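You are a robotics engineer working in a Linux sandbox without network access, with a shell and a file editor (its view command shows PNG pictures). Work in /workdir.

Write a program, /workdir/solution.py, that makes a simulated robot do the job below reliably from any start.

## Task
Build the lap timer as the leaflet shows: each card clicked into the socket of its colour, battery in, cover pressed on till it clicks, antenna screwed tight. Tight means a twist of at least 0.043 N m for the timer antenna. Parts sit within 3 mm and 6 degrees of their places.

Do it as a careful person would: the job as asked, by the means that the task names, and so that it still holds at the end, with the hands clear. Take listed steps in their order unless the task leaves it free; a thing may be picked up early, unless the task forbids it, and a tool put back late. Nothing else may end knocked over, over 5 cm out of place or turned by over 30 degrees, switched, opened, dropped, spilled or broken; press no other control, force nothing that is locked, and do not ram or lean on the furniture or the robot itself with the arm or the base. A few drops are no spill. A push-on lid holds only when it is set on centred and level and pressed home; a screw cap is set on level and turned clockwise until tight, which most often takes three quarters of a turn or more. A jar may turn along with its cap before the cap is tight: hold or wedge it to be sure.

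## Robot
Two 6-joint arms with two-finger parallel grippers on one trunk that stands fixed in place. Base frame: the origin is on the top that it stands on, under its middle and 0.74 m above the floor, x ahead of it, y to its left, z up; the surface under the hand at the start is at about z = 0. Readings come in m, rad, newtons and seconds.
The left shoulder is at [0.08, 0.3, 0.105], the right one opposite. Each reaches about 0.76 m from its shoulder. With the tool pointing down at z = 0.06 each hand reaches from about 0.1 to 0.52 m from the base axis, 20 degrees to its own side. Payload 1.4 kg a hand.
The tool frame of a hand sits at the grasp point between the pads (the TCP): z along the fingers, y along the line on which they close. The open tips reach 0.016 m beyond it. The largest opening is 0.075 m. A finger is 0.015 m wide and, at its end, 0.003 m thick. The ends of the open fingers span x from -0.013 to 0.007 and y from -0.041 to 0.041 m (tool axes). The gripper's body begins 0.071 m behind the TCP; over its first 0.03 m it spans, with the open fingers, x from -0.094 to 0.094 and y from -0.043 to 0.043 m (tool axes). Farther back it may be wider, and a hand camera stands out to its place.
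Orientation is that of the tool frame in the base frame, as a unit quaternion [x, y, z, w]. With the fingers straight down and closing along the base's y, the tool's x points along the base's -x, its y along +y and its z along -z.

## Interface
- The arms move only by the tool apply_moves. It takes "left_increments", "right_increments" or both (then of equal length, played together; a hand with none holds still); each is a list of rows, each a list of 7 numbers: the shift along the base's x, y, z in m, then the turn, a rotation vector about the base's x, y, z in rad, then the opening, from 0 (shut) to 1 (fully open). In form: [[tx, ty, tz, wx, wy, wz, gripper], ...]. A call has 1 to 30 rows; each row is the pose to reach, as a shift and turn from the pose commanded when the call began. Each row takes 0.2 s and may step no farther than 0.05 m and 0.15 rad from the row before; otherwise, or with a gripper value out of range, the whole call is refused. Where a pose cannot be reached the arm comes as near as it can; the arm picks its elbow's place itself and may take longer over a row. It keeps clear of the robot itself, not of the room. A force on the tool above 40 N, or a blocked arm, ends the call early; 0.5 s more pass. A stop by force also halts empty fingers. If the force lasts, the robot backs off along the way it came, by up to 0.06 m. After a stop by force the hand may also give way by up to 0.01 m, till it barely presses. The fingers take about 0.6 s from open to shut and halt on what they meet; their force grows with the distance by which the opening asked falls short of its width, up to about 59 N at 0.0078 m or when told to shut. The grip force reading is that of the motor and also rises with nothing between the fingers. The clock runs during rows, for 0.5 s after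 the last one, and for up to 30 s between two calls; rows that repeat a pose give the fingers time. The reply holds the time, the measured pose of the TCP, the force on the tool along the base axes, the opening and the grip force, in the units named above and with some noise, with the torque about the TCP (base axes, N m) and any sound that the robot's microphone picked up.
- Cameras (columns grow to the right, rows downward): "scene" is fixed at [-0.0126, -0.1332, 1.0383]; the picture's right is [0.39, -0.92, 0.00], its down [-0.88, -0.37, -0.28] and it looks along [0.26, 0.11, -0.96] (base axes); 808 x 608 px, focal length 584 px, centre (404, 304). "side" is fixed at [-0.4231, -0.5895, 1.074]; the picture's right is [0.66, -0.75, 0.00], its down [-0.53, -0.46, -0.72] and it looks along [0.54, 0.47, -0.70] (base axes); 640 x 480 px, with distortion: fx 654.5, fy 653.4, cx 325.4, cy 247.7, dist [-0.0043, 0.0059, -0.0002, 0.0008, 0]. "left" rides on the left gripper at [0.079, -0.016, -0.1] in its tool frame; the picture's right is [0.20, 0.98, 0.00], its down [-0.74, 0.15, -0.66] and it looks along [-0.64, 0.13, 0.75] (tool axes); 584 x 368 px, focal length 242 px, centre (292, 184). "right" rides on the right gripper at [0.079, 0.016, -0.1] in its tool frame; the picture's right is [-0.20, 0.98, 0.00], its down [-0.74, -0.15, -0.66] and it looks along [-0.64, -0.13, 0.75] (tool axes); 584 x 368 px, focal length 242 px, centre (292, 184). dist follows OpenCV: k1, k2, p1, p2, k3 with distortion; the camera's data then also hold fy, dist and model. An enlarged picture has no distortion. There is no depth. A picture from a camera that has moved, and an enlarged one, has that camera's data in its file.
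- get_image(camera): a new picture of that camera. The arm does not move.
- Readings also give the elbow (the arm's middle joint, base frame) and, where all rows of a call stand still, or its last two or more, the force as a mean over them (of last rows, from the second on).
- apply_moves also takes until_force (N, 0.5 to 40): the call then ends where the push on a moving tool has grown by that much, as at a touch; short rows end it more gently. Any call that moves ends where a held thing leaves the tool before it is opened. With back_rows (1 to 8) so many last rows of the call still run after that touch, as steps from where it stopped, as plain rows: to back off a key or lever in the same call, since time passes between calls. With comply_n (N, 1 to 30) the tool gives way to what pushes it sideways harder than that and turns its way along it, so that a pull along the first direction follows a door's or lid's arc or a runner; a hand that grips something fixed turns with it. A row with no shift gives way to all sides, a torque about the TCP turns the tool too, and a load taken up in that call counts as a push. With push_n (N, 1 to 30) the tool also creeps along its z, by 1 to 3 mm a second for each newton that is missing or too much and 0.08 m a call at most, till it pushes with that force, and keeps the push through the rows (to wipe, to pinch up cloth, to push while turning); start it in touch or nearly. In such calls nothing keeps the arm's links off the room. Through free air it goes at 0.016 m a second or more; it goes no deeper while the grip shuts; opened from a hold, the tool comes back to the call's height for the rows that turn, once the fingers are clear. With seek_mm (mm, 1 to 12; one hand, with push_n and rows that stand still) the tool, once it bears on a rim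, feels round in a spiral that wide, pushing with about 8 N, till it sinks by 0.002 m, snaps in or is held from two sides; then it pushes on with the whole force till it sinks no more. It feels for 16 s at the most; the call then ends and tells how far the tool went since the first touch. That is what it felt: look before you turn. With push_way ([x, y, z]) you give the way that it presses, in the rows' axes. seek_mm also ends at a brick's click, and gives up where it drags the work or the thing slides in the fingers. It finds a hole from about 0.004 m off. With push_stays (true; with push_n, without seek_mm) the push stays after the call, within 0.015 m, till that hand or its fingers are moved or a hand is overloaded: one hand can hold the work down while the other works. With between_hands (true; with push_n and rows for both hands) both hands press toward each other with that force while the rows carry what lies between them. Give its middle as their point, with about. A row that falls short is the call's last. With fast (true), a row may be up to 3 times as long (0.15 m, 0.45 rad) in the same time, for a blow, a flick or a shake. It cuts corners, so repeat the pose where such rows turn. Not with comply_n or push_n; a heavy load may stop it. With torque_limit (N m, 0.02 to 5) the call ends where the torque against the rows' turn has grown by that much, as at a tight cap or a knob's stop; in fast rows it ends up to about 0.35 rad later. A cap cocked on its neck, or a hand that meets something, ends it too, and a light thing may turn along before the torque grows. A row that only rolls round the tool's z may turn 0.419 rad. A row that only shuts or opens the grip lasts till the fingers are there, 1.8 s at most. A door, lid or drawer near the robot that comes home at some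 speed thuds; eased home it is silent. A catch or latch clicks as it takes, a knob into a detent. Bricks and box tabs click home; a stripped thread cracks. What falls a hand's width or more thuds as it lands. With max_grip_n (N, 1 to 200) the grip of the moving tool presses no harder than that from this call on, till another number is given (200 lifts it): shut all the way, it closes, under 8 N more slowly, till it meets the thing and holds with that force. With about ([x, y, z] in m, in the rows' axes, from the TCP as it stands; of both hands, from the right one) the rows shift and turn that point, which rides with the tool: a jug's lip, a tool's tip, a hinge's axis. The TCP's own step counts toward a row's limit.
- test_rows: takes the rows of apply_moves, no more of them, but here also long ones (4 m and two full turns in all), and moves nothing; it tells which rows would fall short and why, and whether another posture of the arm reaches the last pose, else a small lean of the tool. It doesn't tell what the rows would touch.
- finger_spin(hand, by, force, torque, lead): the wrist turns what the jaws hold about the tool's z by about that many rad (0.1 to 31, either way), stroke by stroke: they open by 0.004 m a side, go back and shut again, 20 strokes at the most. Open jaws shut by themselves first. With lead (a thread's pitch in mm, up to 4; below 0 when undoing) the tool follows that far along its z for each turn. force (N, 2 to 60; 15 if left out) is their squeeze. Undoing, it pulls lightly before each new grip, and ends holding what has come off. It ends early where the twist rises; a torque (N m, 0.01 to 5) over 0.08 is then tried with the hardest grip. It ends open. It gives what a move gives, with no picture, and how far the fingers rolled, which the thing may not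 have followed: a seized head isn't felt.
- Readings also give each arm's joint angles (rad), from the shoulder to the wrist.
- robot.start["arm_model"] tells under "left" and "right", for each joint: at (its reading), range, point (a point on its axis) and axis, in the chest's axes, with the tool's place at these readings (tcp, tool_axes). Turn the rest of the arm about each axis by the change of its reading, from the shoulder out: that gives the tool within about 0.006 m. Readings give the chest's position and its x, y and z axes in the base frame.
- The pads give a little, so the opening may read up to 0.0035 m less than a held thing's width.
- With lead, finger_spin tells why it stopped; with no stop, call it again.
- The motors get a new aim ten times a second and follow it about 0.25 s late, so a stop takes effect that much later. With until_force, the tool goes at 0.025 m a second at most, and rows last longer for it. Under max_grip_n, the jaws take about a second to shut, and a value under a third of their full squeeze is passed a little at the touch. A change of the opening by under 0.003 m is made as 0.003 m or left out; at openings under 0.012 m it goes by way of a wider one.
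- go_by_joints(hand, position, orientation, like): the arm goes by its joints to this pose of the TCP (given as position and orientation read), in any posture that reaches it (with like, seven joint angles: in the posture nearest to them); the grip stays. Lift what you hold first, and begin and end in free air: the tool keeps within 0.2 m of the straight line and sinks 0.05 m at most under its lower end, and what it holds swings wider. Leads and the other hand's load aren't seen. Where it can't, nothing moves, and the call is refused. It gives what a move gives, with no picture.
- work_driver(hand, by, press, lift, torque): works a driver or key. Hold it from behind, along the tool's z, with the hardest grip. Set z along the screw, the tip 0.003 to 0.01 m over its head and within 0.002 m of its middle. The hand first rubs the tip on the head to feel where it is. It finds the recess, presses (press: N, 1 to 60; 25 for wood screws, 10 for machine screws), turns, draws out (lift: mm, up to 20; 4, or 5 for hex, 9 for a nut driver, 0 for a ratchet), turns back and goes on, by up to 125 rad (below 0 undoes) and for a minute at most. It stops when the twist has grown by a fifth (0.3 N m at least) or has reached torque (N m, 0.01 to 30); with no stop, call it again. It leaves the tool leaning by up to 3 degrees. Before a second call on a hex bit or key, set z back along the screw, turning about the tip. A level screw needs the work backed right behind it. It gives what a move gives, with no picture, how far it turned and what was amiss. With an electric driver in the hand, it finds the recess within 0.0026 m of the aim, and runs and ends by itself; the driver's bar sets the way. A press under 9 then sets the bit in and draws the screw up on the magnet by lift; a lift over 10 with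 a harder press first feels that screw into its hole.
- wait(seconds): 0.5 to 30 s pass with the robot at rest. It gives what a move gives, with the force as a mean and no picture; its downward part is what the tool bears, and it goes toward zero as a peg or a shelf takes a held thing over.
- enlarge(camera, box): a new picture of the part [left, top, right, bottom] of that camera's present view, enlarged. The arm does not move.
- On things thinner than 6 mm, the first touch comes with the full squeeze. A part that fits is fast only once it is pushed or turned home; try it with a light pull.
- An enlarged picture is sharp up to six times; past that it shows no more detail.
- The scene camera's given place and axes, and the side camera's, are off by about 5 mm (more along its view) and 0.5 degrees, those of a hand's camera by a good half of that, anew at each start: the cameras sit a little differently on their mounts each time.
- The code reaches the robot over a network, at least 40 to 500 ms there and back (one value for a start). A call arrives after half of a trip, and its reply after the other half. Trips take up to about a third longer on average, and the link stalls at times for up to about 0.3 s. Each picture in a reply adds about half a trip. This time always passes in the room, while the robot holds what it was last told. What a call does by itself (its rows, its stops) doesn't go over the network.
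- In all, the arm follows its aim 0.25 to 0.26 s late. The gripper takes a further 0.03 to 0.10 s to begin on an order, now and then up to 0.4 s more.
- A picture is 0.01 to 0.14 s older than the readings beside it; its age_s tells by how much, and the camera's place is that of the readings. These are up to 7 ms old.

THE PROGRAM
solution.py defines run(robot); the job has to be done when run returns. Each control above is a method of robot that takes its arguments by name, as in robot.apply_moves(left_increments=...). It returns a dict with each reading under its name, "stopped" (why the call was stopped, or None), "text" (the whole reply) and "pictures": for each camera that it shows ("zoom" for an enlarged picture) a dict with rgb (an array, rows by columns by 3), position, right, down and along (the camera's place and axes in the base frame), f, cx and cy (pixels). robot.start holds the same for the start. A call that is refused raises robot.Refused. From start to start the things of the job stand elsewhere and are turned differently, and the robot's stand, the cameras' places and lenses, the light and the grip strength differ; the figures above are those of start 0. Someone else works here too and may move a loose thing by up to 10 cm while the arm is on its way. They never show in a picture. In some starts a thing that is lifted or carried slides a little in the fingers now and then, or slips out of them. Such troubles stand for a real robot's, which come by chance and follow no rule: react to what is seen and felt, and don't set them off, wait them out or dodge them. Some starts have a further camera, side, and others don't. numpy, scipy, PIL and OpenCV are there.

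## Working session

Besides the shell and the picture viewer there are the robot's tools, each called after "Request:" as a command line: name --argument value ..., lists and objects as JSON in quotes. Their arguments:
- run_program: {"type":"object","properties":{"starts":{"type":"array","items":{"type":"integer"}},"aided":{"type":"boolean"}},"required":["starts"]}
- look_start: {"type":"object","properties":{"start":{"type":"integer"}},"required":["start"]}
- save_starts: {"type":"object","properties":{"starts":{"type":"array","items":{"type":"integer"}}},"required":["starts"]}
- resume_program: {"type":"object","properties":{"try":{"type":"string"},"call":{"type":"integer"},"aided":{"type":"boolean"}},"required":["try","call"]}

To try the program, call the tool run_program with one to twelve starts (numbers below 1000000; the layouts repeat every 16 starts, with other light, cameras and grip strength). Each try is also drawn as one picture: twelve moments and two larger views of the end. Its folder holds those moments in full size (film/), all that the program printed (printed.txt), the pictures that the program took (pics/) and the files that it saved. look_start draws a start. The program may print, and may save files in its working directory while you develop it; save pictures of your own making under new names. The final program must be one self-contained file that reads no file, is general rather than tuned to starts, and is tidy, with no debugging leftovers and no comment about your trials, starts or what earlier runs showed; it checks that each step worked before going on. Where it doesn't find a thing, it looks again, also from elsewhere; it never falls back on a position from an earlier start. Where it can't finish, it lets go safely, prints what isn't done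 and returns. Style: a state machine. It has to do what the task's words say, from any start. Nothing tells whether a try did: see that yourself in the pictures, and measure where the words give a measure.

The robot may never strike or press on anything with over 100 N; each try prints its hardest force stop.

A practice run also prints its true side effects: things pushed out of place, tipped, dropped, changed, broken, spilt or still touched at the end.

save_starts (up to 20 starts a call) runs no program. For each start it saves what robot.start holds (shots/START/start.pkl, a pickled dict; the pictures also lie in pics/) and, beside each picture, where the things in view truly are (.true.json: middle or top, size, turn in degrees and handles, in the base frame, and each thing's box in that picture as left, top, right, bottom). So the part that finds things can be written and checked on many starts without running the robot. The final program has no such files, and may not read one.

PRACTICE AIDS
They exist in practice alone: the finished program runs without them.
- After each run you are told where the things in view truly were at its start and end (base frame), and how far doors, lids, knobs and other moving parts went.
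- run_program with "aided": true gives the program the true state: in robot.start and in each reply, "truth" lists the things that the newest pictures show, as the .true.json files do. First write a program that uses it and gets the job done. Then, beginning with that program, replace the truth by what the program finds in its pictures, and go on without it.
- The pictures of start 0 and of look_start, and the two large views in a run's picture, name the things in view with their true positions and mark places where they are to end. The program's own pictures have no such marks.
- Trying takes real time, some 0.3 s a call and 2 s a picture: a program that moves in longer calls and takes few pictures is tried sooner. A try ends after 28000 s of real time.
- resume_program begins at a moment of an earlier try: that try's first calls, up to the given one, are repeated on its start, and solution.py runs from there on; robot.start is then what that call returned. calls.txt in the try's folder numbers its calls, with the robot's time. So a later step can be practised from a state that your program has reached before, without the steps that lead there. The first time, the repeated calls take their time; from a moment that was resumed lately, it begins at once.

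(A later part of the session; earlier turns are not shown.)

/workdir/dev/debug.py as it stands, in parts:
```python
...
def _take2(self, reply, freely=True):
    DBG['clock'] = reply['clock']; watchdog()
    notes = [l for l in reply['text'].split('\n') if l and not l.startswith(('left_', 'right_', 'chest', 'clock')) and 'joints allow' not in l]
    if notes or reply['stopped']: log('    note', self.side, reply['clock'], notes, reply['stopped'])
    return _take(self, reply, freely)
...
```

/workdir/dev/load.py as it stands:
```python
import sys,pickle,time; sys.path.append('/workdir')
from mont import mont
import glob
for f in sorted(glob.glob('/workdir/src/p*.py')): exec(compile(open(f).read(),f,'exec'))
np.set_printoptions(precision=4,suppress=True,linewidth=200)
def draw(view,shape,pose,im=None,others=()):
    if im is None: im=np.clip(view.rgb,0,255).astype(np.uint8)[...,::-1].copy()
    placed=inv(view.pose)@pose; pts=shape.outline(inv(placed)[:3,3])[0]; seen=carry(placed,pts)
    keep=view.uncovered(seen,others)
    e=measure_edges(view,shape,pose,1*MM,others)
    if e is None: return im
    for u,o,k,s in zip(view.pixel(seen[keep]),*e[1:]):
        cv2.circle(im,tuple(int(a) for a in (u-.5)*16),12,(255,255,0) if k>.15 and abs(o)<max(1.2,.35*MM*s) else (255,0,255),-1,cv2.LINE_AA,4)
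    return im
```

```bash
cd /workdir; for n in 5 7 9 10 12 15; do echo "== $n"; awk '/^PRESS (cover|.*card)/,/^CHOOSE|^RECOVER/' runs/020_start$n/log.txt | grep -v "fit#\|grip left\|^CHECK\|^CHOOSE" | cut -c1-120 | sed 's/call=.*//; s/  */ /g' | tr '\n' ' ' | sed 's/PRESS/\nPRESS/g'; echo; done
```

```text
== 5

PRESS red card   down [-4.3 -0.2 -0. -0.1 -0.1 0.1] [-0.6, 0.5, 6.7]  note left 176.4 ['heard: snap'] None  pushed {'push_n': 20} [ 1.4 -0.7 -0.1 -0.1 -0.1 0.1] [0.8, 0.7, 21.1]  check 0.5494505494505495 [ 0.7 -0.5 -0.1 0.1 -0.2 -0.2] 
PRESS yellow card   down [-4.4 0.1 0.1 -0.2 -0.2 -0.2] [0.5, 0.1, 5.4]  note left 277.1 ['heard: snap'] None  pushed {'push_n': 20} [ 1.4 -0.7 0.5 0.1 -0.3 0.1] [1.3, 1.0, 20.1]  check 0.494949494949495 [ 0.7 0.1 -0. -0. -0.2 0.3] 
PRESS green card   down [-4.3 -0.5 0.6 -0. -0. 0. ] [0.2, 1.0, 5.5]  note left 371.8 ['heard: snap'] None  pushed {'push_n': 20} [ 1.7 -0.9 0.5 0.1 -0.1 0. ] [1.5, 0.6, 20.5]  check 0.3898305084745763 [ 0.7 -0.2 -0.1 0.1 0. -0.3] 
PRESS blue card   down [-4.2 -0.5 -0. 0.1 -0.2 -0. ] [-0.3, 0.4, 5.3]  note left 473.9 ['heard: snap'] None  pushed {'push_n': 20} [ 2. -0.7 0.2 -0. -0.7 -0.4] [1.6, 1.3, 20.8]  check 0.6 [ 0.9 -0.3 -0.2 -0.1 -0.7 -0.3] 
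PRESS white card   down [-4.5 -1.1 0.1 0.1 -0. -0. ] [1.1, 0.7, 5.4]  note left 576.6 ['heard: snap'] None  pushed {'push_n': 20} [ 2. -0.5 0.3 -0.2 -0.6 -0. ] [2.5, 1.7, 19.0]  check 0.46111111111111114 [ 0.8 -0.5 -0.9 -2.8 0.5 2.2] 
PRESS cover   tucked [-0.5 -0.9 2. -1.1 0.5 0. ] [2.5, -1.7, 2.9]  down [-0.4 -1.8 1.1 -0.2 -0.1 0. ] [0.9, -0.7, 2.3]  note left 813.7 ['heard: snap'] None  pushed {'push_n': 22} [-0.5 -1.4 -2.2 -0.5 0.3 0.2] [0.6, 1.1, 21.2]  check 0.8404255319148937 [-0. -0.3 -0.2 -0.6 -0.2 -0.1] 
== 7

PRESS red card   down [-4.2 -0.4 -0.3 0. -0. 0. ] [0.6, -1.4, 6.1]  note left 163.9 ['heard: snap'] None  pushed {'push_n': 20} [ 1.7 -0.2 -0.3 0.1 0.1 0.4] [2.2, -1.0, 20.6]  check 0.43983402489626555 [ 0.5 -0.7 -0.2 0.2 -0.3 0.3] 
PRESS yellow card   down [-3.7 0.3 -0.4 -0. -0. 0.3] [1.2, 0.1, 6.3]  note left 268.0 ['heard: snap'] None  pushed {'push_n': 20} [ 1.5 0.4 -0.3 -0. -0. 0.4] [1.5, -1.5, 20.7]  check 0.5774058577405857 [ 0.3 0.1 -0. -0.1 -0.1 -0. ] 
PRESS green card   down [-4.8 -0.6 0.4 0.5 0. 0.1] [0.3, 1.1, 6.7]  note left 429.7 ['heard: snap'] None  pushed {'push_n': 20} [ 1.4 0. -0.2 0.4 0. 0.2] [1.6, 0.0, 20.7]  check 0.5947136563876652 [ 0.3 -0.6 -0. 0.6 -0.3 0.4] 
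PRESS blue card   down [-4.4 0.2 -0.4 -0.3 0.2 0.2] [0.0, 0.6, 6.3]  note left 537.3 ['heard: snap'] None  pushed {'push_n': 20} [ 1.3 0. -0. -0.4 0.1 0.4] [1.1, 1.1, 20.0]  check 0.8767772511848341 [ 0.6 -0.4 0.1 -0.2 -0.2 0.4] 
PRESS white card   down [-4.3 -0.2 0.2 0.1 0.1 -0.2] [1.6, 0.7, 5.8]  note left 687.0 ['heard: snap'] None  pushed {'push_n': 20} [1.6 0.2 0.4 0.1 0.1 0.2] [1.0, -0.1, 20.8]  check 0.8051948051948052 [ 0.9 -0.2 0.2 -0.1 -1.4 0.2] 
PRESS cover   tucked [ 1.8 0.1 1. -0.8 -0.1 -0.1] [1.9, -0.3, 1.8]  down [ 1.4 -0.4 0.5 0.2 -0.3 -0.2] [-1.0, 1.5, 0.8]  note left 851.0 ['heard: snap'] None  pushed {'push_n': 22} [ 1.4 -0.6 -2. 0. -0.4 -0.1] [-0.2, -1.3, 21.6]  check 0.7648514851485149 [ 1. -0.6 -1.1 -0.1 -0. -0.3] 
== 9

PRESS red card   down [-3.9 0.1 0. 0. 0. 0.2] [-0.4, -0.6, 6.6]  note left 268.3 ['heard: snap'] None  pushed {'push_n': 20} [ 1.4 -0.1 -0.2 0.1 -0.1 0.2] [0.8, 0.9, 19.1]  check 0.5153374233128835 [ 0.6 -0.4 -0. 1. -0.4 -0.9] 
PRESS yellow card   down [-4.6 0.1 0.5 0.1 -0.1 -0. ] [-0.2, -0.8, 5.5]  note left 357.0 ['heard: snap'] None  pushed {'push_n': 20} [ 1.8 -0.1 0.5 0.1 -0.1 0.1] [1.7, 0.5, 20.4]  check 0.5517241379310345 [ 0.7 -0. 0. 0.3 -0.3 0. ] 
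PRESS green card   down [-4.4 -0.4 0.6 0.2 -0.1 -0.1] [0.7, 1.1, 7.7]  note left 494.9 ['heard: snap'] None  pushed {'push_n': 20} [ 1.6 -0.2 0.7 0.2 -0.5 0.2] [2.6, 1.0, 21.1]  check 0.3125 [ 0.5 -0.4 -0.5 0.2 2.1 -1. ] 
PRESS blue card   down [-4.6 0.8 0.7 -0.1 -0.2 0.3] [0.8, -1.4, 7.1]  note left 580.5 ['heard: snap'] None  pushed {'push_n': 20} [ 1.9 -0.3 0.9 -0.2 -0.6 -0.1] [1.8, 0.6, 19.8]  check 0.7596899224806202 [ 0.6 0.2 0. 0.2 0.2 -0.1] 
PRESS white card   down [-4.4 -0.1 0.4 -0. -0.3 0.1] [0.6, 0.8, 5.1]  note left 672.8 ['heard: snap'] None  pushed {'push_n': 20} [ 1.7 -0.9 0.7 -0. -0.9 -0.2] [1.9, 1.9, 20.1]  check 0.883495145631068 [ 1. -0.3 -0.1 0.2 -1.8 0.2] 
PRESS cover   tucked [ 1.1 0.7 -1.1 0. 0.2 -0.3] [1.7, -2.0, -0.4]  down [ 1.1 0.5 -1. 0.2 -0.1 -0.2] [-0.1, 2.0, -1.9]  note left 972.7 ['heard: snap'] None  pushed {'push_n': 22} [ 0.2 -0.9 -6.1 -0.6 -0.1 -0.2] [0.8, -2.9, 19.2]  check 0.7314814814814815 [-0.8 0.3 -2.8 -0.3 1.4 -0.9] APPROACH cover   grip plan left score 10.0 direct True open 0.068 tilt 0 [0.194 0.137 0.047]  grip plan left score 10.0 direct True open 0.068 tilt 0 [0.194 0.137 0.047] GRASP cover   note left 995.6 ['heard: pop'] None ALIGN cover  
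PRESS cover   tucked [ 0.3 0.4 0.7 -0.1 0.4 -0.3] [1.8, -1.3, 2.8]  down [ 0.7 0.3 0.6 0. -0.2 0.1] [-0.2, 2.0, -1.0]  note left 1020.1 ['heard: snap'] None  pushed {'push_n': 22} [ 0.5 -0.6 -3.7 -0.3 -0.1 0.1] [0.4, 0.4, 21.4]  check 0.35135135135135137 [-0.2 0.2 -0. 0.1 -0.1 0.3] 
== 10

PRESS red card   down [-4.6 -1.1 0.5 -0.2 -0.1 -0. ] [0.9, 0.7, 5.6]  note left 207.9 ['heard: snap'] None  pushed {'push_n': 20} [ 1.3 -0.9 0.2 -0.1 -0.3 0.2] [1.0, 0.8, 21.2]  check 0.4918918918918919 [ 0.7 -0.4 -0.1 -0.2 -0.2 -0.7] 
PRESS yellow card   down [-3.9 -0.3 0. 0. 0.1 -0.1] [-0.1, -1.0, 6.1]  note left 284.2 ['heard: snap'] None  pushed {'push_n': 20} [ 1.4 -0.4 0.2 -0.1 -0.3 -0.2] [1.0, 1.3, 20.7]  check 0.5515151515151515 [ 0.7 -0.3 0.4 0.1 0.8 -0.1] 
PRESS green card   down [-3.9 0.6 -0.1 -0. 0.3 -0.1] [0.0, -0.2, 5.9]  note left 397.6 ['heard: snap'] None  pushed {'push_n': 20} [ 1.9 -0.1 0.1 0.1 -0.5 -0.3] [1.6, 1.4, 19.9]  check 0.395 [ 0.3 0.1 -0.7 0.9 3.5 -1.3] 
PRESS blue card   down [-3.8 -0.1 0.8 0.1 -0.1 0.1] [0.7, -0.1, 6.0]  note left 574.6 ['heard: snap'] None  pushed {'push_n': 20} [ 1.6 -0.7 0.9 0. -0.5 -0. ] [2.5, 0.3, 19.8]  check 0.7608695652173914 [ 0.6 0.1 0.1 0. -0. 0.2] 
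PRESS white card   down [-4.1 -0.3 0.4 0. -0.2 0.1] [1.2, -0.7, 5.8]  note left 691.5 ['heard: snap'] None  pushed {'push_n': 20} [ 1.8 -1.1 0.8 0. -0.8 -0.1] [1.0, 1.0, 20.0]  check 0.5 [ 0.8 0.2 -0.6 -1.6 0.5 0.1] 
PRESS cover   tucked [ 3.1 2. 8.7 1.2 -1.7 -0.3] [2.4, -2.7, 10.7]  down [ 2.7 2.2 8.3 0.8 -1.3 -0.1] [0.7, 0.2, 13.7]  pushed {'push_n': 22} [ 3. 2.2 7.4 0.9 -1.4 -0.1] [1.6, -1.3, 21.9]  pushed {'push_n': 29} [ 1.3 1.6 3.9 0.8 -1. -0.1] [1.0, -1.0, 29.0]  !! Trouble('the cover did not go home') RECOVER cover  
PRESS cover   tucked [-1.4 -1.7 0.1 0.2 -0.2 -0.3] [2.0, -0.8, 1.3]  down [-1. -0.4 0.2 0. 0.1 -0.1] [-0.7, 1.7, 0.7]  note left 967.3 ['heard: snap'] None  pushed {'push_n': 22} [-1.4 -0.6 -2.4 0.1 0.2 -0.1] [2.2, -1.6, 21.1]  check 0.7896995708154506 [-0.5 0.4 -0.8 -0.3 0.5 -0.4] 
== 12

PRESS red card   down [-4.6 0.5 0.1 -0.2 -0.2 0.2] [0.7, 0.4, 5.2]  note left 197.4 ['heard: snap'] None  pushed {'push_n': 20} [ 1.8 0.3 0.2 -0.2 -0.3 0.4] [2.0, -0.9, 20.0]  check 0.5359477124183006 [ 0.3 -0.2 -0.1 0.5 -0.7 1.5] 
PRESS yellow card   down [-4.5 -0.4 0.5 -0.2 -0.2 0.1] [0.3, -0.6, 5.0]  note left 277.5 ['heard: snap'] None  pushed {'push_n': 20} [ 1.9 -0.6 0.7 -0.2 -0.4 0.2] [2.2, 0.3, 20.7]  check 0.5759493670886076 [ 0.4 0.1 -0. 0.3 -0.4 0.7] 
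PRESS green card   down [-4.9 -0.3 0.7 0. -0.2 0.1] [0.9, 0.1, 5.5]  note left 397.0 ['heard: snap'] None  pushed {'push_n': 20} [ 2. -0.4 0.9 0. -0.4 0.4] [1.6, 0.8, 19.3]  check 0.3532934131736527 [ 0.3 -0.3 0.1 0.3 -0.8 0.4] 
PRESS blue card   down [-5. 0.4 0.3 0.1 -0.1 0.2] [0.9, -0.3, 4.4]  note left 526.0 ['heard: snap'] None  pushed {'push_n': 20} [ 1.9 -0.1 0.4 -0. -0.5 0.6] [2.2, 0.3, 18.9]  check 0.8679245283018868 [ 0.3 0. -0.1 -0. -0.3 0.4] 
PRESS white card   down [-5.2 0.8 0.1 -0.1 -0.1 0.1] [0.9, -0.4, 3.9]  note left 619.1 ['heard: snap'] None  pushed {'push_n': 20} [ 2.2 0.1 0.5 -0.2 -1. 0. ] [2.6, 1.2, 18.6]  check 0.5967741935483871 [ 0.4 0.1 -0.2 -0.1 -1.3 -0.4] 
PRESS cover   tucked [-0.1 1.7 1.1 0.1 0.5 -0.2] [1.6, -1.7, 0.5]  down [ 0.1 1.1 0.3 0.4 -0.1 -0.2] [-1.2, 1.1, -0.1]  note left 785.4 ['heard: snap'] None  pushed {'push_n': 22} [-0.1 0.7 -2.6 -0.2 -0. -0. ] [-0.3, -2.2, 20.4]  check 0.9299363057324841 [ 0.5 -0.5 -1. 0.2 0. -0.1] 
== 15

PRESS red card   down [-4.4 1.5 -0. 0.2 0. 0.1] [0.5, 0.8, 5.7]  note left 199.4 ['heard: snap'] None  pushed {'push_n': 20} [ 1.8 0.8 -0.1 0.1 0.1 0.3] [1.2, -0.8, 19.8]  check 0.4900662251655629 [ 1.3 0.5 -0.3 0.7 -0.1 0.1] 
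PRESS yellow card   down [-4.8 -0.8 -0.3 -0.1 -0.1 0.1] [1.0, 0.0, 6.2]  note left 347.5 ['heard: snap'] None  pushed {'push_n': 20} [ 1. -0.3 -0.2 -0.1 -0.2 0.4] [2.1, -0.3, 21.5]  check 0.5208333333333334 [ 0.4 -0.5 0.4 0.2 1.2 0. ] 
PRESS green card   down [-4.4 -0.7 -0.3 0.1 0.3 0. ] [-1.1, -0.5, 5.8]  note left 445.2 ['heard: snap'] None  pushed {'push_n': 20} [ 1.3 0.3 -0.2 0.1 0.2 0. ] [1.5, 0.4, 20.7]  check 0.3619631901840491 [ 0.5 -0.3 -0.7 -0.4 3.6 -1.3] 
PRESS blue card   down [-4.6 -0.3 0.5 -0. -0.1 0.1] [0.3, 0.0, 5.7]  note left 545.0 ['heard: snap'] None  pushed {'push_n': 20} [ 0.8 -0.1 0.9 0.1 -0.2 0.1] [-0.1, 0.4, 19.9]  check 0.625 [ 0.3 -0.6 0.2 0.1 0. 0.2] 
PRESS white card   down [-4.6 -0.6 -0. -0.4 -0.1 0.1] [0.1, -1.1, 6.1]  note left 650.9 ['heard: snap'] None  pushed {'push_n': 20} [ 1. -0.1 -0. -0.4 -0.2 0.1] [0.2, -0.1, 20.6]  check 0.45622119815668205 [ 0.9 -0.6 0.4 0.7 -0.7 -0.6] 
PRESS cover   tucked [-0.3 1.1 1.5 -0.6 0.5 0.1] [0.7, -2.3, 3.5]  down [-0.3 0.7 0.5 0.1 0.2 0.1] [-2.1, -2.4, 0.0]  note left 775.0 ['heard: snap'] None  pushed {'push_n': 22} [-1.4 0.1 -2.4 -0.2 0.1 0.1] [-0.7, -6.8, 20.6]  check 0.6614420062695925 [ 0.9 -0.4 -2.9 0.2 0.2 -0.1] APPROACH cover   grip plan left score 10.0 direct True open 0.068 tilt 0 [0.251 0.28 0.047]  grip plan left score 10.0 direct True open 0.068 tilt 0 [0.251 0.28 0.047] GRASP cover   note left 798.4 ['heard: pop'] None ALIGN cover  
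PRESS cover   tucked [-0. 0.9 -1.2 -0.4 0.3 -0.2] [1.5, -0.2, 0.1]  down [ 0.2 0.9 -0.7 0.3 0.2 0.1] [-1.5, 1.1, -1.1]  note left 819.2 ['heard: snap'] None  pushed {'push_n': 22} [ 0. -0. -4.1 -0. 0.1 0.2] [-2.9, -2.3, 21.0]  check 0.8068181818181818 [ 2.1 0.1 -0.8 -0.2 -3.5 0.2] 
```

```bash
cd /workdir; awk '/^CHOOSE yellow/,/not in sight/' runs/020_start0/log.txt | cut -c1-200 | head -80; echo; echo ==== 7;  awk '/^CHOOSE yellow/,/^ALIGN/' runs/020_start7/log.txt | cut -c1-200 | head -70
```

```text
CHOOSE yellow card call=190 t=287 real=328
    note left 290.8 ['stops so far: 1, the hardest at 40 N'] None
    note left 293.8 ['stops so far: 1, the hardest at 40 N'] None
    note right 298.0 ['stops so far: 1, the hardest at 40 N'] None
APPROACH green card call=194 t=298 real=334
    grip plan left score 4.7 direct False open 0.048 tilt 12 [0.344 0.167 0.018]
    note left 301.4 ['stops so far: 1, the hardest at 40 N'] None
      fit#72 [73] green card q 0.98 n 153 moved [ 0.1 -0.5 -0.8  0.2 -0.2 -2.9] at [345.7 164.2   4.7] 0.0s
    grip plan left score 4.7 direct False open 0.048 tilt 12 [0.344 0.167 0.018]
GRASP green card call=196 t=301 real=338
    note left 303.1 ['stops so far: 1, the hardest at 40 N'] None
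    note left 304.5 ['stops so far: 1, the hardest at 40 N'] None
    note left 305.2 ['stops so far: 1, the hardest at 40 N'] None
    note left 306.0 ['stops so far: 1, the hardest at 40 N'] None
    note left 306.8 ['stops so far: 1, the hardest at 40 N'] None
    note left 307.7 ['stops so far: 1, the hardest at 40 N'] None
    note left 308.5 ['stops so far: 1, the hardest at 40 N'] None
    note left 309.3 ['stops so far: 1, the hardest at 40 N'] None
    note left 310.0 ['stops so far: 1, the hardest at 40 N'] None
    note left 310.8 ['stops so far: 1, the hardest at 40 N'] None
    note left 311.6 ['stops so far: 1, the hardest at 40 N'] None
    note left 312.3 ['stops so far: 1, the hardest at 40 N'] None
  !! Blocked('the left hand is blocked')
RECOVER green card call=208 t=312 real=345
    note left 313.7 ['stops so far: 1, the hardest at 40 N'] None
FIND green card call=209 t=314 real=346
    note left 316.3 ['stops so far: 1, the hardest at 40 N'] None
      fit#73 [75] green card q 0.83 n 129 moved [ 1.4 -2.  -6.5 -0.3  0.7 -3.1] at [347.6 165.9  -1. ] 1.0s
APPROACH green card call=212 t=316 real=351
    grip plan left score 4.2 direct False open 0.048 tilt 24 [0.342 0.167 0.019]
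    note left 321.1 ['stops so far: 1, the hardest at 40 N'] None
      fit#74 [76] green card q 0.97 n 151 moved [ 0.3 -0.6 -0.6  0.1 -0.2 -2.7] at [345.8 164.4   4.9] 0.0s
    grip plan left score 4.2 direct False open 0.048 tilt 24 [0.342 0.167 0.019]
GRASP green card call=214 t=321 real=354
    note left 323.2 ['stops so far: 1, the hardest at 40 N'] None
    note left 324.4 ['stops so far: 1, the hardest at 40 N'] None
    note left 325.3 ['stops so far: 1, the hardest at 40 N'] None
    note left 326.1 ['stops so far: 1, the hardest at 40 N'] None
    note left 328.7 ['stops so far: 1, the hardest at 40 N'] None
    grip left 0 -> 0.0336 25.6
    note left 330.4 ['stops so far: 1, the hardest at 40 N'] None
      fit#75 [77] green card q 0.97 n 130 moved [ 0.3 -0.   0.7 -0.2  0.2  0. ] at [343.4 165.6  44.9] 0.1s
LAY_DOWN green card call=221 t=330 real=361
    note left 335.3 ['stops so far: 1, the hardest at 40 N'] None
      fit#76 [78] green card q 0.96 n 129 moved [-0.   0.2  0.1 -0.2 -0.1  0.1] at [141.5 100.8  45.8] 0.0s
    note left 337.1 ['stops so far: 1, the hardest at 40 N'] None
    note left 337.8 ['stops so far: 1, the hardest at 40 N'] None
    note left 338.6 ['stops so far: 1, the hardest at 40 N'] None
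    note left 339.4 ['stops so far: 1, the hardest at 40 N'] None
    note left 340.5 ['stops so far: 1, the hardest at 40 N'] None
    grip left 0.0484 -> 0.0486 0.1
    note left 342.1 ['stops so far: 1, the hardest at 40 N'] None
APPROACH green card call=229 t=342 real=369
    grip plan right score 9.9 direct True open 0.044 tilt 0 [0.145 0.102 0.017]
    note left 347.8 ['stops so far: 1, the hardest at 40 N'] None
    note right 352.2 ['stops so far: 1, the hardest at 40 N'] None
      fit#77 [79] green card q 0.27 n 36 moved [ 0.6 -0.8 -0.9 -2.   0.4 -1.9] at [154.   99.    4.6] 1.1s
      fit#78 [79] green card q 0.25 n 39 moved [14.2 -2.1 -0.3 -0.3  0.4 -0.3] at [153.7  99.3   5.2] 1.1s
FIND green card call=232 t=352 real=378
    note right 358.9 ['stops so far: 1, the hardest at 40 N'] None
      fit#79 [81] green card q 0.92 n 144 moved [ 0.8 -0.4 -1.7 -1.9  0.2 -3.6] at [189.8  95.6   3.8] 0.1s
APPROACH green card call=235 t=359 real=384
    grip plan right score 9.9 direct True open 0.044 tilt 0 [0.195 0.095 0.017]
    note right 365.0 ['stops so far: 1, the hardest at 40 N'] None
      fit#80 [82] green card q 0.99 n 154 moved [ 0.7 -0.3 -1.   0.1 -0.  -3.2] at [189.2  94.9   4.5] 0.0s
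    grip plan right score 9.9 direct True open 0.044 tilt 0 [0.195 0.095 0.018]
GRASP green card call=237 t=365 real=389
    note right 367.1 ['stops so far: 1, the hardest at 40 N'] None
    note right 368.4 ['stops so far: 1, the hardest at 40 N'] None
    note right 369.1 ['stops so far: 1, the hardest at 40 N'] None
    note right 369.9 ['stops so far: 1, the hardest at 40 N'] None
    note right 370.7 ['stops so far: 1, the hardest at 40 N'] None
    note right 371.4 ['stops so far: 1, the hardest at 40 N'] None
    note right 372.2 ['stops so far: 1, the hardest at 40 N'] None
    note right 375.6 ['stops so far: 1, the hardest at 40 N'] None
    grip right 0 -> 0.0102 26.4
  !! Trouble('the right hand missed the green card')
RECOVER green card call=245 t=376 real=394
    note right 376.7 ['stops so far: 1, the hardest at 40 N'] None
    grip right 0.0262 -> 0.0262 0.0

==== 7
CHOOSE yellow card call=161 t=271 real=303
APPROACH green card call=165 t=284 real=310
    grip plan left score 1.3 direct False open 0.041 tilt 16 [0.199 0.309 0.022]
      fit#67 [67] green card q 0.97 n 151 moved [-0.8  0.8  2.1 -0.9 14.1  1.3] at [206.8 307.    7.6] 0.1s
    grip plan left score 1.5 direct False open 0.041 tilt 19 [0.199 0.307 0.021]
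GRASP green card call=167 t=288 real=316
    note left 291.2 ["left hand out of reach, approached as far as the arm can: row 2 (row 2: the arm would meet the robot's body; short by 0.008 m and 0.105 rad)"] None
    note left 292.7 ["left hand out of reach, approached as far as the arm can: row 4 (row 4: the arm would meet the robot's body; short by 0.006 m and 0.017 rad)"] None
    note left 294.8 ["left hand out of reach, approached as far as the arm can: row 7 (row 7: the arm would meet the robot's body; short by 0.003 m and 0.017 rad)"] None
  !! Blocked('the left hand is blocked')
RECOVER green card call=179 t=316 real=329
FIND green card call=179 t=316 real=329
    note left 317.8 ['left hand out of reach, approached as far as the arm can: row 7 (row 7: joint 4 at its end (1 is at the shoulder); short by 0.021 m and 0.052 rad)'] None
      fit#68 [69] green card q 0.99 n 154 moved [ 0.1 -0.8 -2.  -0.7 15.9  1.1] at [206.1 307.8   3.5] 0.0s
APPROACH green card call=184 t=320 real=334
    grip plan left score 1.3 direct False open 0.041 tilt 16 [0.199 0.309 0.022]
      fit#69 [70] green card q 0.96 n 150 moved [-0.8  1.2  2.  -0.6 14.   1.3] at [206.7 306.7   7.5] 0.0s
    grip plan left score 1.4 direct False open 0.041 tilt 14 [0.2   0.308 0.02 ]
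GRASP green card call=186 t=326 real=341
    grip left 0 -> 0.0336 29.0
      fit#70 [71] green card q 0.93 n 127 moved [ 0.  -1.4 -0.8 -0.4 -0.5  0. ] at [205.5 308.1  47.2] 0.1s
LAY_DOWN green card call=201 t=344 real=352
      fit#71 [72] green card q 0.93 n 128 moved [ 0.1 -0.2 -0.3  0.  -0.5 -0. ] at [210.6  -1.4  47.4] 0.1s
    grip left 0.0484 -> 0.0487 0.0
APPROACH green card call=208 t=357 real=361
    grip plan right score 9.9 direct True open 0.044 tilt 0 [ 0.212 -0.     0.017]
      fit#72 [73] green card q 0.98 n 153 moved [ 0.6  0.  -0.7  0.8  0.3 -6.8] at [213.5  -2.9   4.8] 0.0s
    grip plan right score 9.9 direct True open 0.044 tilt 0 [ 0.212 -0.     0.018]
GRASP green card call=211 t=367 real=367
    grip right 0 -> 0.0292 28.0
      fit#73 [74] green card q 0.88 n 109 moved [ 0.   0.2 -0.2  0.   0.  -0.4] at [215.3  -5.5  43. ] 0.1s
HAND_OVER green card call=217 t=377 real=373
      fit#74 [75] green card q 0.96 n 120 moved [-0.6  0.3  0.8  0.2  0.1 -0.1] at [339.2  13.1  72.2] 0.0s
      fit#75 [76] green card q 0.82 n 62 moved [-1.   0.3  2.1 -0.3 -0.5 -0. ] at [338.9  12.   74.2] 0.0s
      fit#76 [77] green card q 0.86 n 64 moved [ 0.9  0.8 -0.1 -0.3 -0.1  0. ] at [339.9  12.6  74.2] 0.1s
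    grip left 0 -> 0.0099 60.2
    grip right 0.046 -> 0.0462 0.1
      fit#77 [78] green card q 0.90 n 55 moved [ 1.6 -1.4  0.  -0.1  0.3  1.7] at [321.4  12.9  79.3] 0.1s
ALIGN green card call=236 t=405 real=395
```

```bash
cd /workdir; echo ==== 7;  awk '/^CHOOSE blue/,/^ALIGN/' runs/020_start7/log.txt | cut -c1-200 | head -50; echo ==== 10;  awk '/^CHOOSE  /,/^ALIGN/' runs/020_start10/log.txt | cut -c1-200 | head -30; echo === 12; awk '/^CHOOSE cover/,/^FINISH/' runs/020_start12/log.txt | cut -c1-200
```

```text
==== 7
CHOOSE blue card call=312 t=541 real=527
APPROACH white card call=316 t=550 real=534
    grip plan left score 5.4 direct False open 0.051 tilt 12 [0.402 0.055 0.018]
      fit#101 [100] white card q 1.00 n 149 moved [ 1.  -0.   0.   0.1 -0.3 -2.2] at [408.5  52.4   5.5] 0.1s
    grip plan left score 5.4 direct False open 0.051 tilt 12 [0.402 0.055 0.018]
GRASP white card call=318 t=555 real=539
    grip left 0 -> 0.0361 26.4
      fit#102 [101] white card q 1.00 n 109 moved [ 0.9 -0.1 -0.5  0.1 -0.  -0.1] at [405.6  54.7  42.7] 0.0s
LAY_DOWN white card call=325 t=565 real=547
      fit#103 [102] white card q 1.00 n 109 moved [ 0.   0.   0.   0.1  0.  -0.1] at [391.6 -14.4  49.6] 0.0s
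    grip left 0.051 -> 0.051 0.1
APPROACH white card call=331 t=574 real=556
    grip plan right score 9.8 direct True open 0.051 tilt 0 [ 0.386 -0.015  0.018]
      fit#104 [103] white card q 0.85 n 147 moved [ 0.3 -0.7 -1.9  0.9  1.4  4.1] at [390.2 -16.3   3.6] 0.0s
    grip plan right score 9.7 direct True open 0.051 tilt 0 [ 0.386 -0.015  0.018]
GRASP white card call=334 t=585 real=564
    grip right 0 -> 0.0361 26.0
      fit#105 [104] white card q 0.81 n 120 moved [-1.4  0.4  0.5  0.2  1.4 -0.2] at [391.5 -19.5  42.1] 0.7s
HAND_OVER white card call=341 t=595 real=572
      fit#106 [105] white card q 0.98 n 145 moved [ 0.1 -0.  -0.2  0.2  0.3  0.1] at [301.8 -18.6  75.1] 0.1s
      fit#107 [106] white card q 0.10 n 11 moved [ 0.  -0.4  2.8 -0.  -0.3  0. ] at [302.1 -20.3  77.3] 0.7s
  !! Trouble('the left hand does not see the white card')
RECOVER white card call=345 t=610 real=588
HAND_OVER white card call=346 t=613 real=590
      fit#108 [107] white card q 0.92 n 130 moved [-0.3  0.1  0.4  0.2  0.5  0.1] at [314.2   5.1  79.2] 0.1s
      fit#109 [108] white card q 0.29 n 27 moved [-0.6  0.5  2.  -0.2 -0.3  0. ] at [314.3   4.2  81.2] 0.8s
  !! Trouble('the left hand does not see the white card')
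RECOVER white card call=351 t=624 real=603
HAND_OVER white card call=352 t=627 real=604
      fit#110 [109] white card q 1.00 n 142 moved [ 0.  -0.   0.   0.2  0.   0.1] at [321.7  31.2  67.1] 0.1s
      fit#111 [110] white card q 0.59 n 59 moved [-0.8 -0.2  3.5 -0.3 -0.6  0. ] at [321.8  29.2  70.1] 0.5s
      fit#112 [111] white card q 0.59 n 60 moved [ 0.1  0.4 -0.1 -0.5 -0.9  0. ] at [322.1  29.5  70.1] 0.5s
    grip left 0 -> 0.0101 60.1
    grip right 0.053 -> 0.0531 0.0
      fit#113 [112] white card q 0.64 n 41 moved [ 0.5 -0.   0.3 -0.3  0.   0. ] at [308.7  38.   81.5] 0.8s
ALIGN white card call=373 t=655 real=632
==== 10
CHOOSE  call=62 t=103 real=167
APPROACH red card call=64 t=111 real=172
    grip plan left score 4.9 direct False open 0.044 tilt 24 [0.332 0.291 0.019]
  !! Trouble('the left hand has no room where it should go')
RECOVER red card call=64 t=111 real=173
FIND red card call=64 t=111 real=173
      fit#44 [47] red card q 1.00 n 156 moved [ 3.  -1.8 -4.8  0.4  0.7 -3.8] at [333.8 292.    0.7] 0.0s
APPROACH red card call=66 t=111 real=177
    grip plan left score 4.4 direct False open 0.037 tilt 12 [0.332 0.295 0.018]
  !! Trouble('the left hand has no room where it should go')
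RECOVER red card call=66 t=111 real=177
FIND red card call=66 t=111 real=177
      fit#45 [49] red card q 1.00 n 156 moved [ 2.9 -1.7 -4.7  0.4  0.7 -3.8] at [333.7 291.9   0.8] 0.0s
APPROACH red card call=68 t=111 real=181
    grip plan left score 4.2 direct False open 0.048 tilt 24 [0.329 0.293 0.019]
      fit#46 [50] red card q 1.00 n 156 moved [ 0.3 -0.4 -0.6  0.4 -0.5 -3.6] at [333.3 290.8   4.9] 0.0s
    grip plan left score 4.2 direct False open 0.048 tilt 24 [0.329 0.293 0.019]
GRASP red card call=70 t=118 real=185
    grip left 0 -> 0.0336 25.9
      fit#47 [51] red card q 1.00 n 139 moved [-0.9  1.7  0.5  0.3  0.3  0.1] at [329.1 288.3  45.3] 0.1s
LAY_DOWN red card call=78 t=130 real=193
      fit#48 [52] red card q 0.99 n 138 moved [-0.   0.1  0.  -0.1  0.1 -0.1] at [303.1 -97.5  45.8] 0.1s
    grip left 0.0484 -> 0.0485 0.1
APPROACH red card call=83 t=142 real=206
    grip plan right score 9.9 direct True open 0.044 tilt 0 [ 0.306 -0.101  0.017]
      fit#49 [53] red card q 1.00 n 156 moved [ 1.6 -0.5 -2.2  0.3 -0.3  1. ] at [ 300.1 -100.6    3.3] 0.1s
    grip plan right score 9.9 direct True open 0.044 tilt 0 [ 0.306 -0.101  0.017]
GRASP red card call=86 t=152 real=213
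    grip right 0 -> 0.0292 27.2
      fit#50 [54] red card q 1.00 n 121 moved [ 1.7  0.   1.1  0.1  0.3 -0.1] at [ 302.8 -100.6   44.3] 0.1s
=== 12
CHOOSE cover call=424 t=789 real=799
APPROACH antenna call=428 t=804 real=808
    grip plan left score 9.9 direct True open 0.031 tilt 0 [0.428 0.277 0.081]
      fit#140 [142] antenna q 0.82 n 104 moved [-0.  -1.2  1.3  4.3  1.4  4.2] at [425.5 275.3  46.3] 1.2s
    grip plan left score 9.6 direct True open 0.031 tilt 4 [0.429 0.274 0.081]
GRASP antenna call=430 t=810 real=818
  !! Blocked('the left hand is blocked')
RECOVER antenna call=442 t=826 real=828
FIND antenna call=443 t=828 real=829
      fit#141 [144] antenna q 0.21 n 27 moved [-6.3  0.7 -4.9 -2.4  1.4  0. ] at [ 312.2 -416.1   40.1] 0.6s
      fit#142 [145] antenna q 0.29 n 36 moved [-2.4  1.2 -2.8 -6.3 -2.1  0.3] at [ 338.6 -485.3   42.2] 1.1s
      fit#143 [146] antenna q 0.23 n 30 moved [ 0.7  2.  -1.   0.6 -2.2 -1.2] at [ 361.3 -404.3   44. ] 0.9s
      fit#144 [147] antenna q 0.09 n 12 moved [-1.3  0.5 -1.1  0.4  0.9 -0.2] at [ 354.  -449.2   43.9] 1.2s
      fit#145 [148] antenna q 0.21 n 27 moved [ 0.2  4.6 -1.  -5.6  6.  -0.1] at [ 357.1 -340.4   44. ] 0.8s
      fit#146 [150] antenna q 0.12 n 17 moved [-1.   0.  -2.1  2.9  1.8  0.4] at [ 210.2 -251.1   42.9] 0.6s
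      fit#147 [151] antenna q 0.09 n 12 moved [ 0.7 -0.5 -0.9 -0.4 -1.4  0. ] at [ 64.7 167.8  44.1] 0.8s
      fit#148 [152] antenna q 0.22 n 28 moved [ 0.1  1.7  3.2  4.5  2.8 -0.2] at [ 505.6 -132.4   48.2] 0.6s
      fit#149 [153] antenna q 0.14 n 18 moved [ 0.7 -1.4 -0.7 -1.5 -2.  -0.2] at [  64.7 -404.9   44.3] 0.8s
      fit#150 [154] antenna q 0.15 n 18 moved [ 0.1 -0.   0.1  2.6  1.2  0.2] at [ 225.6 -263.2   45.1] 0.7s
      fit#151 [156] antenna q 0.39 n 37 moved [-2.9  2.  -4.1 -3.6 -0.4  0.2] at [ 338.1 -484.5   40.9] 0.7s
      fit#152 [157] antenna q 0.09 n 4 moved [-0.9 -1.   0.4  0.7 -0.8 -0.3] at [ 354.5 -450.8   45.4] 0.4s
      fit#153 [158] antenna q 0.85 n 111 moved [-0.6 -0.4 -3.5  1.  -0.8  5.5] at [427.6 275.6  41.5] 0.0s
APPROACH antenna call=462 t=852 real=872
    grip plan left score 9.9 direct True open 0.031 tilt 0 [0.427 0.275 0.081]
      fit#154 [159] antenna q 0.79 n 100 moved [ 0.3  1.3  1.5 -3.2  0.9  1. ] at [425.8 275.6  46.5] 1.3s
      fit#155 [159] antenna q 0.72 n 92 moved [-2.2 -0.6  1.  -1.3  0.5  0.6] at [425.6 275.   42. ] 0.9s
    grip plan left score 9.8 direct True open 0.031 tilt 0 [0.427 0.275 0.081]
GRASP antenna call=465 t=862 real=881
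    grip left 0 -> 0.0156 21.7
      fit#156 [160] antenna q 0.65 n 64 moved [-1.3  0.6 -0.6 -0.5  0.9 -0. ] at [427.3 277.1  78.5] 0.3s
ALIGN antenna call=473 t=876 real=890
      fit#157 [161] antenna q 0.63 n 62 moved [ 0.   0.3  0.3 -0.3 -0.1  0. ] at [298.2 255.6  87.5] 0.5s
      fit#158 [164] timer q 0.87 n 103 moved [-0.3 -1.4 -0.3 -0.   0.2 -0.1] at [295.8 146.7   1.7] 0.4s
      fit#159 [162, 163, 164] antenna q 0.54 n 126 moved [-0.1 -0.6 -1.1  0.5 -0.6  0.1] at [297.8 256.3  74.5] 2.5s
SET_ON antenna call=487 t=894 real=910
   pushed [ 0.2  0.3  2.6  0.1 -0.   0.1] [1.9, -0.6, 5.4]
SCREW antenna call=489 t=898 real=913
    note left 940.8 ['fingers rolled: 4.503', 'strokes: 3'] None
   spun [  3.7   1.9  -3.8   2.2   0.2 -75.3] [0.1, -0.5, 0.5] [-0.02, 0.03, -0.03] 0.0751
    grip left 0.04 -> 0.0401 0.0
    note left 983.0 ['fingers rolled: 4.503', 'strokes: 3'] None
   spun [  2.6   1.2  -2.3   1.5   0.5 -75.4] [0.8, -0.1, 0.6] [-0.05, 0.01, 0.0] 0.068
    grip left 0.04 -> 0.0398 0.0
    note left 1038.0 ['fingers rolled: 4.503', 'strokes: 3'] None
   spun [  3.5   3.5  -3.9   0.7   0.3 -75.4] [1.5, 0.3, 0.6] [-0.02, -0.01, 0.05] 0.0751
    grip left 0.04 -> 0.0401 0.0
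    note left 1074.2 ['fingers rolled: 4.503', 'strokes: 3'] None
   spun [  0.7   1.6   0.4   0.6   0.8 -76.3] [1.1, 0.0, 0.3] [-0.01, -0.01, 0.02] 0.0456
    grip left 0.04 -> 0.0415 0.1
    note left 1104.8 ['fingers rolled: 1.012', 'strokes: 2', 'stopped: the twist at the wrist rose to the torque asked for'] the twist at the wrist rose to the torque asked for
   spun [-0.1  0.4  1.9  0.2  0.2 -3.1] [0.5, -0.5, 0.6] [0.02, 0.03, -0.01] 0.0456
    grip left 0.04 -> 0.0415 0.1
    note left 1121.2 ['fingers rolled: 0.0', 'strokes: 2', 'stopped: the twist at the wrist rose to the torque asked for'] the twist at the wrist rose to the torque asked for
   spun [-1.   0.   1.8  0.2  0.4 -8.4] [0.3, 0.7, 0.7] [0.05, 0.0, 0.0] 0.0255
    grip left 0.04 -> 0.0394 0.1
    note left 1137.6 ['fingers rolled: 0.0', 'strokes: 2', 'stopped: the twist at the wrist rose to the torque asked for'] the twist at the wrist rose to the torque asked for
   spun [-1.2 -0.5  1.6  0.   0.6 -7.6] [0.5, 0.3, -0.7] [0.0, 0.03, 0.0] 0.0255
    grip left 0.04 -> 0.0394 0.0
CHECK antenna call=517 t=1141 real=1077
      fit#160 [167] timer q 0.90 n 104 moved [ 0.  -0.   0.2 -0.   0.1  0. ] at [297.2 146.3   2.2] 0.3s
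      fit#161 [165, 166, 167] antenna q 0.57 n 185 moved [ 0.4 -0.4 -1.4  0.1  0.3  1. ] at [297.3 256.4  61.6] 3.9s
   check 0.5709876543209876 [ 0.4 -0.4 -1.4  0.1  0.3  1. ]
CHOOSE antenna call=520 t=1141 real=1085
FINISH antenna call=520 t=1141 real=1085
```

```bash
cd /workdir; export OMP_NUM_THREADS=1; sed -i "s/'chest', 'clock'))/'chest', 'clock', 'stops so far'))/" dev/debug.py; awk '/^CHOOSE red/,/^CHOOSE yellow/' runs/020_start0/log.txt | grep -v "stops so far.*None" | cut -c1-250; python3 dev/show.py 020_start0 72 v78 77 v81 80 v84
```

```text
CHOOSE red card call=123 t=181 real=235
APPROACH yellow card call=127 t=191 real=241
    grip plan left score 5.9 direct False open 0.044 tilt 0 [ 0.31  -0.068  0.018]
      fit#56 [58] yellow card q 0.93 n 145 moved [-0.6  0.1  1.2  0.5  0.9  0.7] at [315.8 -67.7   6.7] 0.0s
    grip plan left score 5.9 direct False open 0.044 tilt 0 [ 0.31  -0.068  0.018]
GRASP yellow card call=130 t=199 real=249
    grip left 0 -> 0.0291 27.8
      fit#57 [59] yellow card q 0.92 n 117 moved [-1.5  0.4 -0.4  0.4 -0.5  0. ] at [315.4 -64.2  42.2] 0.1s
LAY_DOWN yellow card call=137 t=208 real=255
      fit#58 [60] yellow card q 0.93 n 118 moved [-0.3 -0.1  0.4 -0.4  1.1 -0.2] at [332.9 -55.8  48.7] 0.0s
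    grip left 0.044 -> 0.0442 0.1
APPROACH yellow card call=144 t=222 real=265
    grip plan right score 9.9 direct True open 0.044 tilt 0 [ 0.338 -0.053  0.018]
      fit#59 [61] yellow card q 0.90 n 141 moved [ 1.2 -0.5 -1.7  0.1 -0.2  1.1] at [331.6 -56.3   3.8] 0.0s
    grip plan right score 9.9 direct True open 0.044 tilt 0 [ 0.338 -0.053  0.017]
GRASP yellow card call=147 t=230 real=271
    grip right 0 -> 0.0291 26.7
      fit#60 [62] yellow card q 0.93 n 117 moved [-0.9  0.6  1.1  0.1  0.8  0.1] at [333.1 -56.   45.6] 0.0s
HAND_OVER yellow card call=158 t=242 real=279
      fit#61 [63] yellow card q 0.58 n 73 moved [-0.3  0.1 -0.7 -0.  -4.   0. ] at [286.1  17.1  67.3] 0.6s
      fit#62 [64] yellow card q 0.88 n 69 moved [-0.1  0.6  0.1 -0.3 -0.5  0.1] at [286.4  17.5  67.7] 0.0s
      fit#63 [65] yellow card q 0.94 n 72 moved [ 0.6  1.3 -0.4 -0.3 -0.1 -0. ] at [287.4  18.7  67.7] 0.1s
    grip left 0 -> 0.0101 59.7
    grip right 0.046 -> 0.0462 0.1
      fit#64 [66] yellow card q 0.94 n 60 moved [ 0.3 -2.7 -0.3  0.2 -0.1  0.1] at [269.9  22.3  75.4] 0.0s
ALIGN yellow card call=172 t=261 real=298
      fit#65 [67] yellow card q 0.59 n 38 moved [ 0.1  0.  -0.1  0.1  0.2  0. ] at [287.1 180.3  82.7] 0.9s
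      fit#66 [68] timer q 0.58 n 226 moved [-0.1 -0.8 -0.7  0.1 -0.  -0. ] at [286.5 138.9   1.3] 0.2s
      fit#67 [69] timer q 0.75 n 250 moved [-0.3 -1.  -0.8 -0.1  0.3  0.1] at [286.3 139.    1.2] 0.4s
      fit#68 [68, 69] yellow card q 0.80 n 132 moved [-0.5 -0.3  0.  -0.2 -0.1  0.4] at [287.8 179.2  51.5] 0.1s
PRESS yellow card call=184 t=280 real=317
   down [-5.   0.4  0.5  0.1 -0.1  0.1] [1.0, 0.7, 4.0]
   pushed {'push_n': 20} [ 1.5 -0.1  0.9  0.1 -0.3  0.3] [2.5, -0.2, 18.6]
    grip left 0.019 -> 0.0189 0.1
CHECK yellow card call=188 t=287 real=322
      fit#69 [70] timer q 0.46 n 143 moved [-0.2 -0.7  0.2  0.   0.2 -0.1] at [286.6 139.    2.2] 0.5s
      fit#70 [71] timer q 0.72 n 215 moved [0.2 0.1 0.2 0.  0.  0. ] at [287.4 138.5   2.2] 0.7s
      fit#71 [70, 71] yellow card q 0.53 n 72 moved [ 0.5  0.1  0.1  0.8 -0.3 -0. ] at [287.7 179.5  35.6] 3.2s
   check 0.5333333333333333 [ 0.5  0.1  0.1  0.8 -0.3 -0. ]
CHOOSE yellow card call=190 t=287 real=328
```

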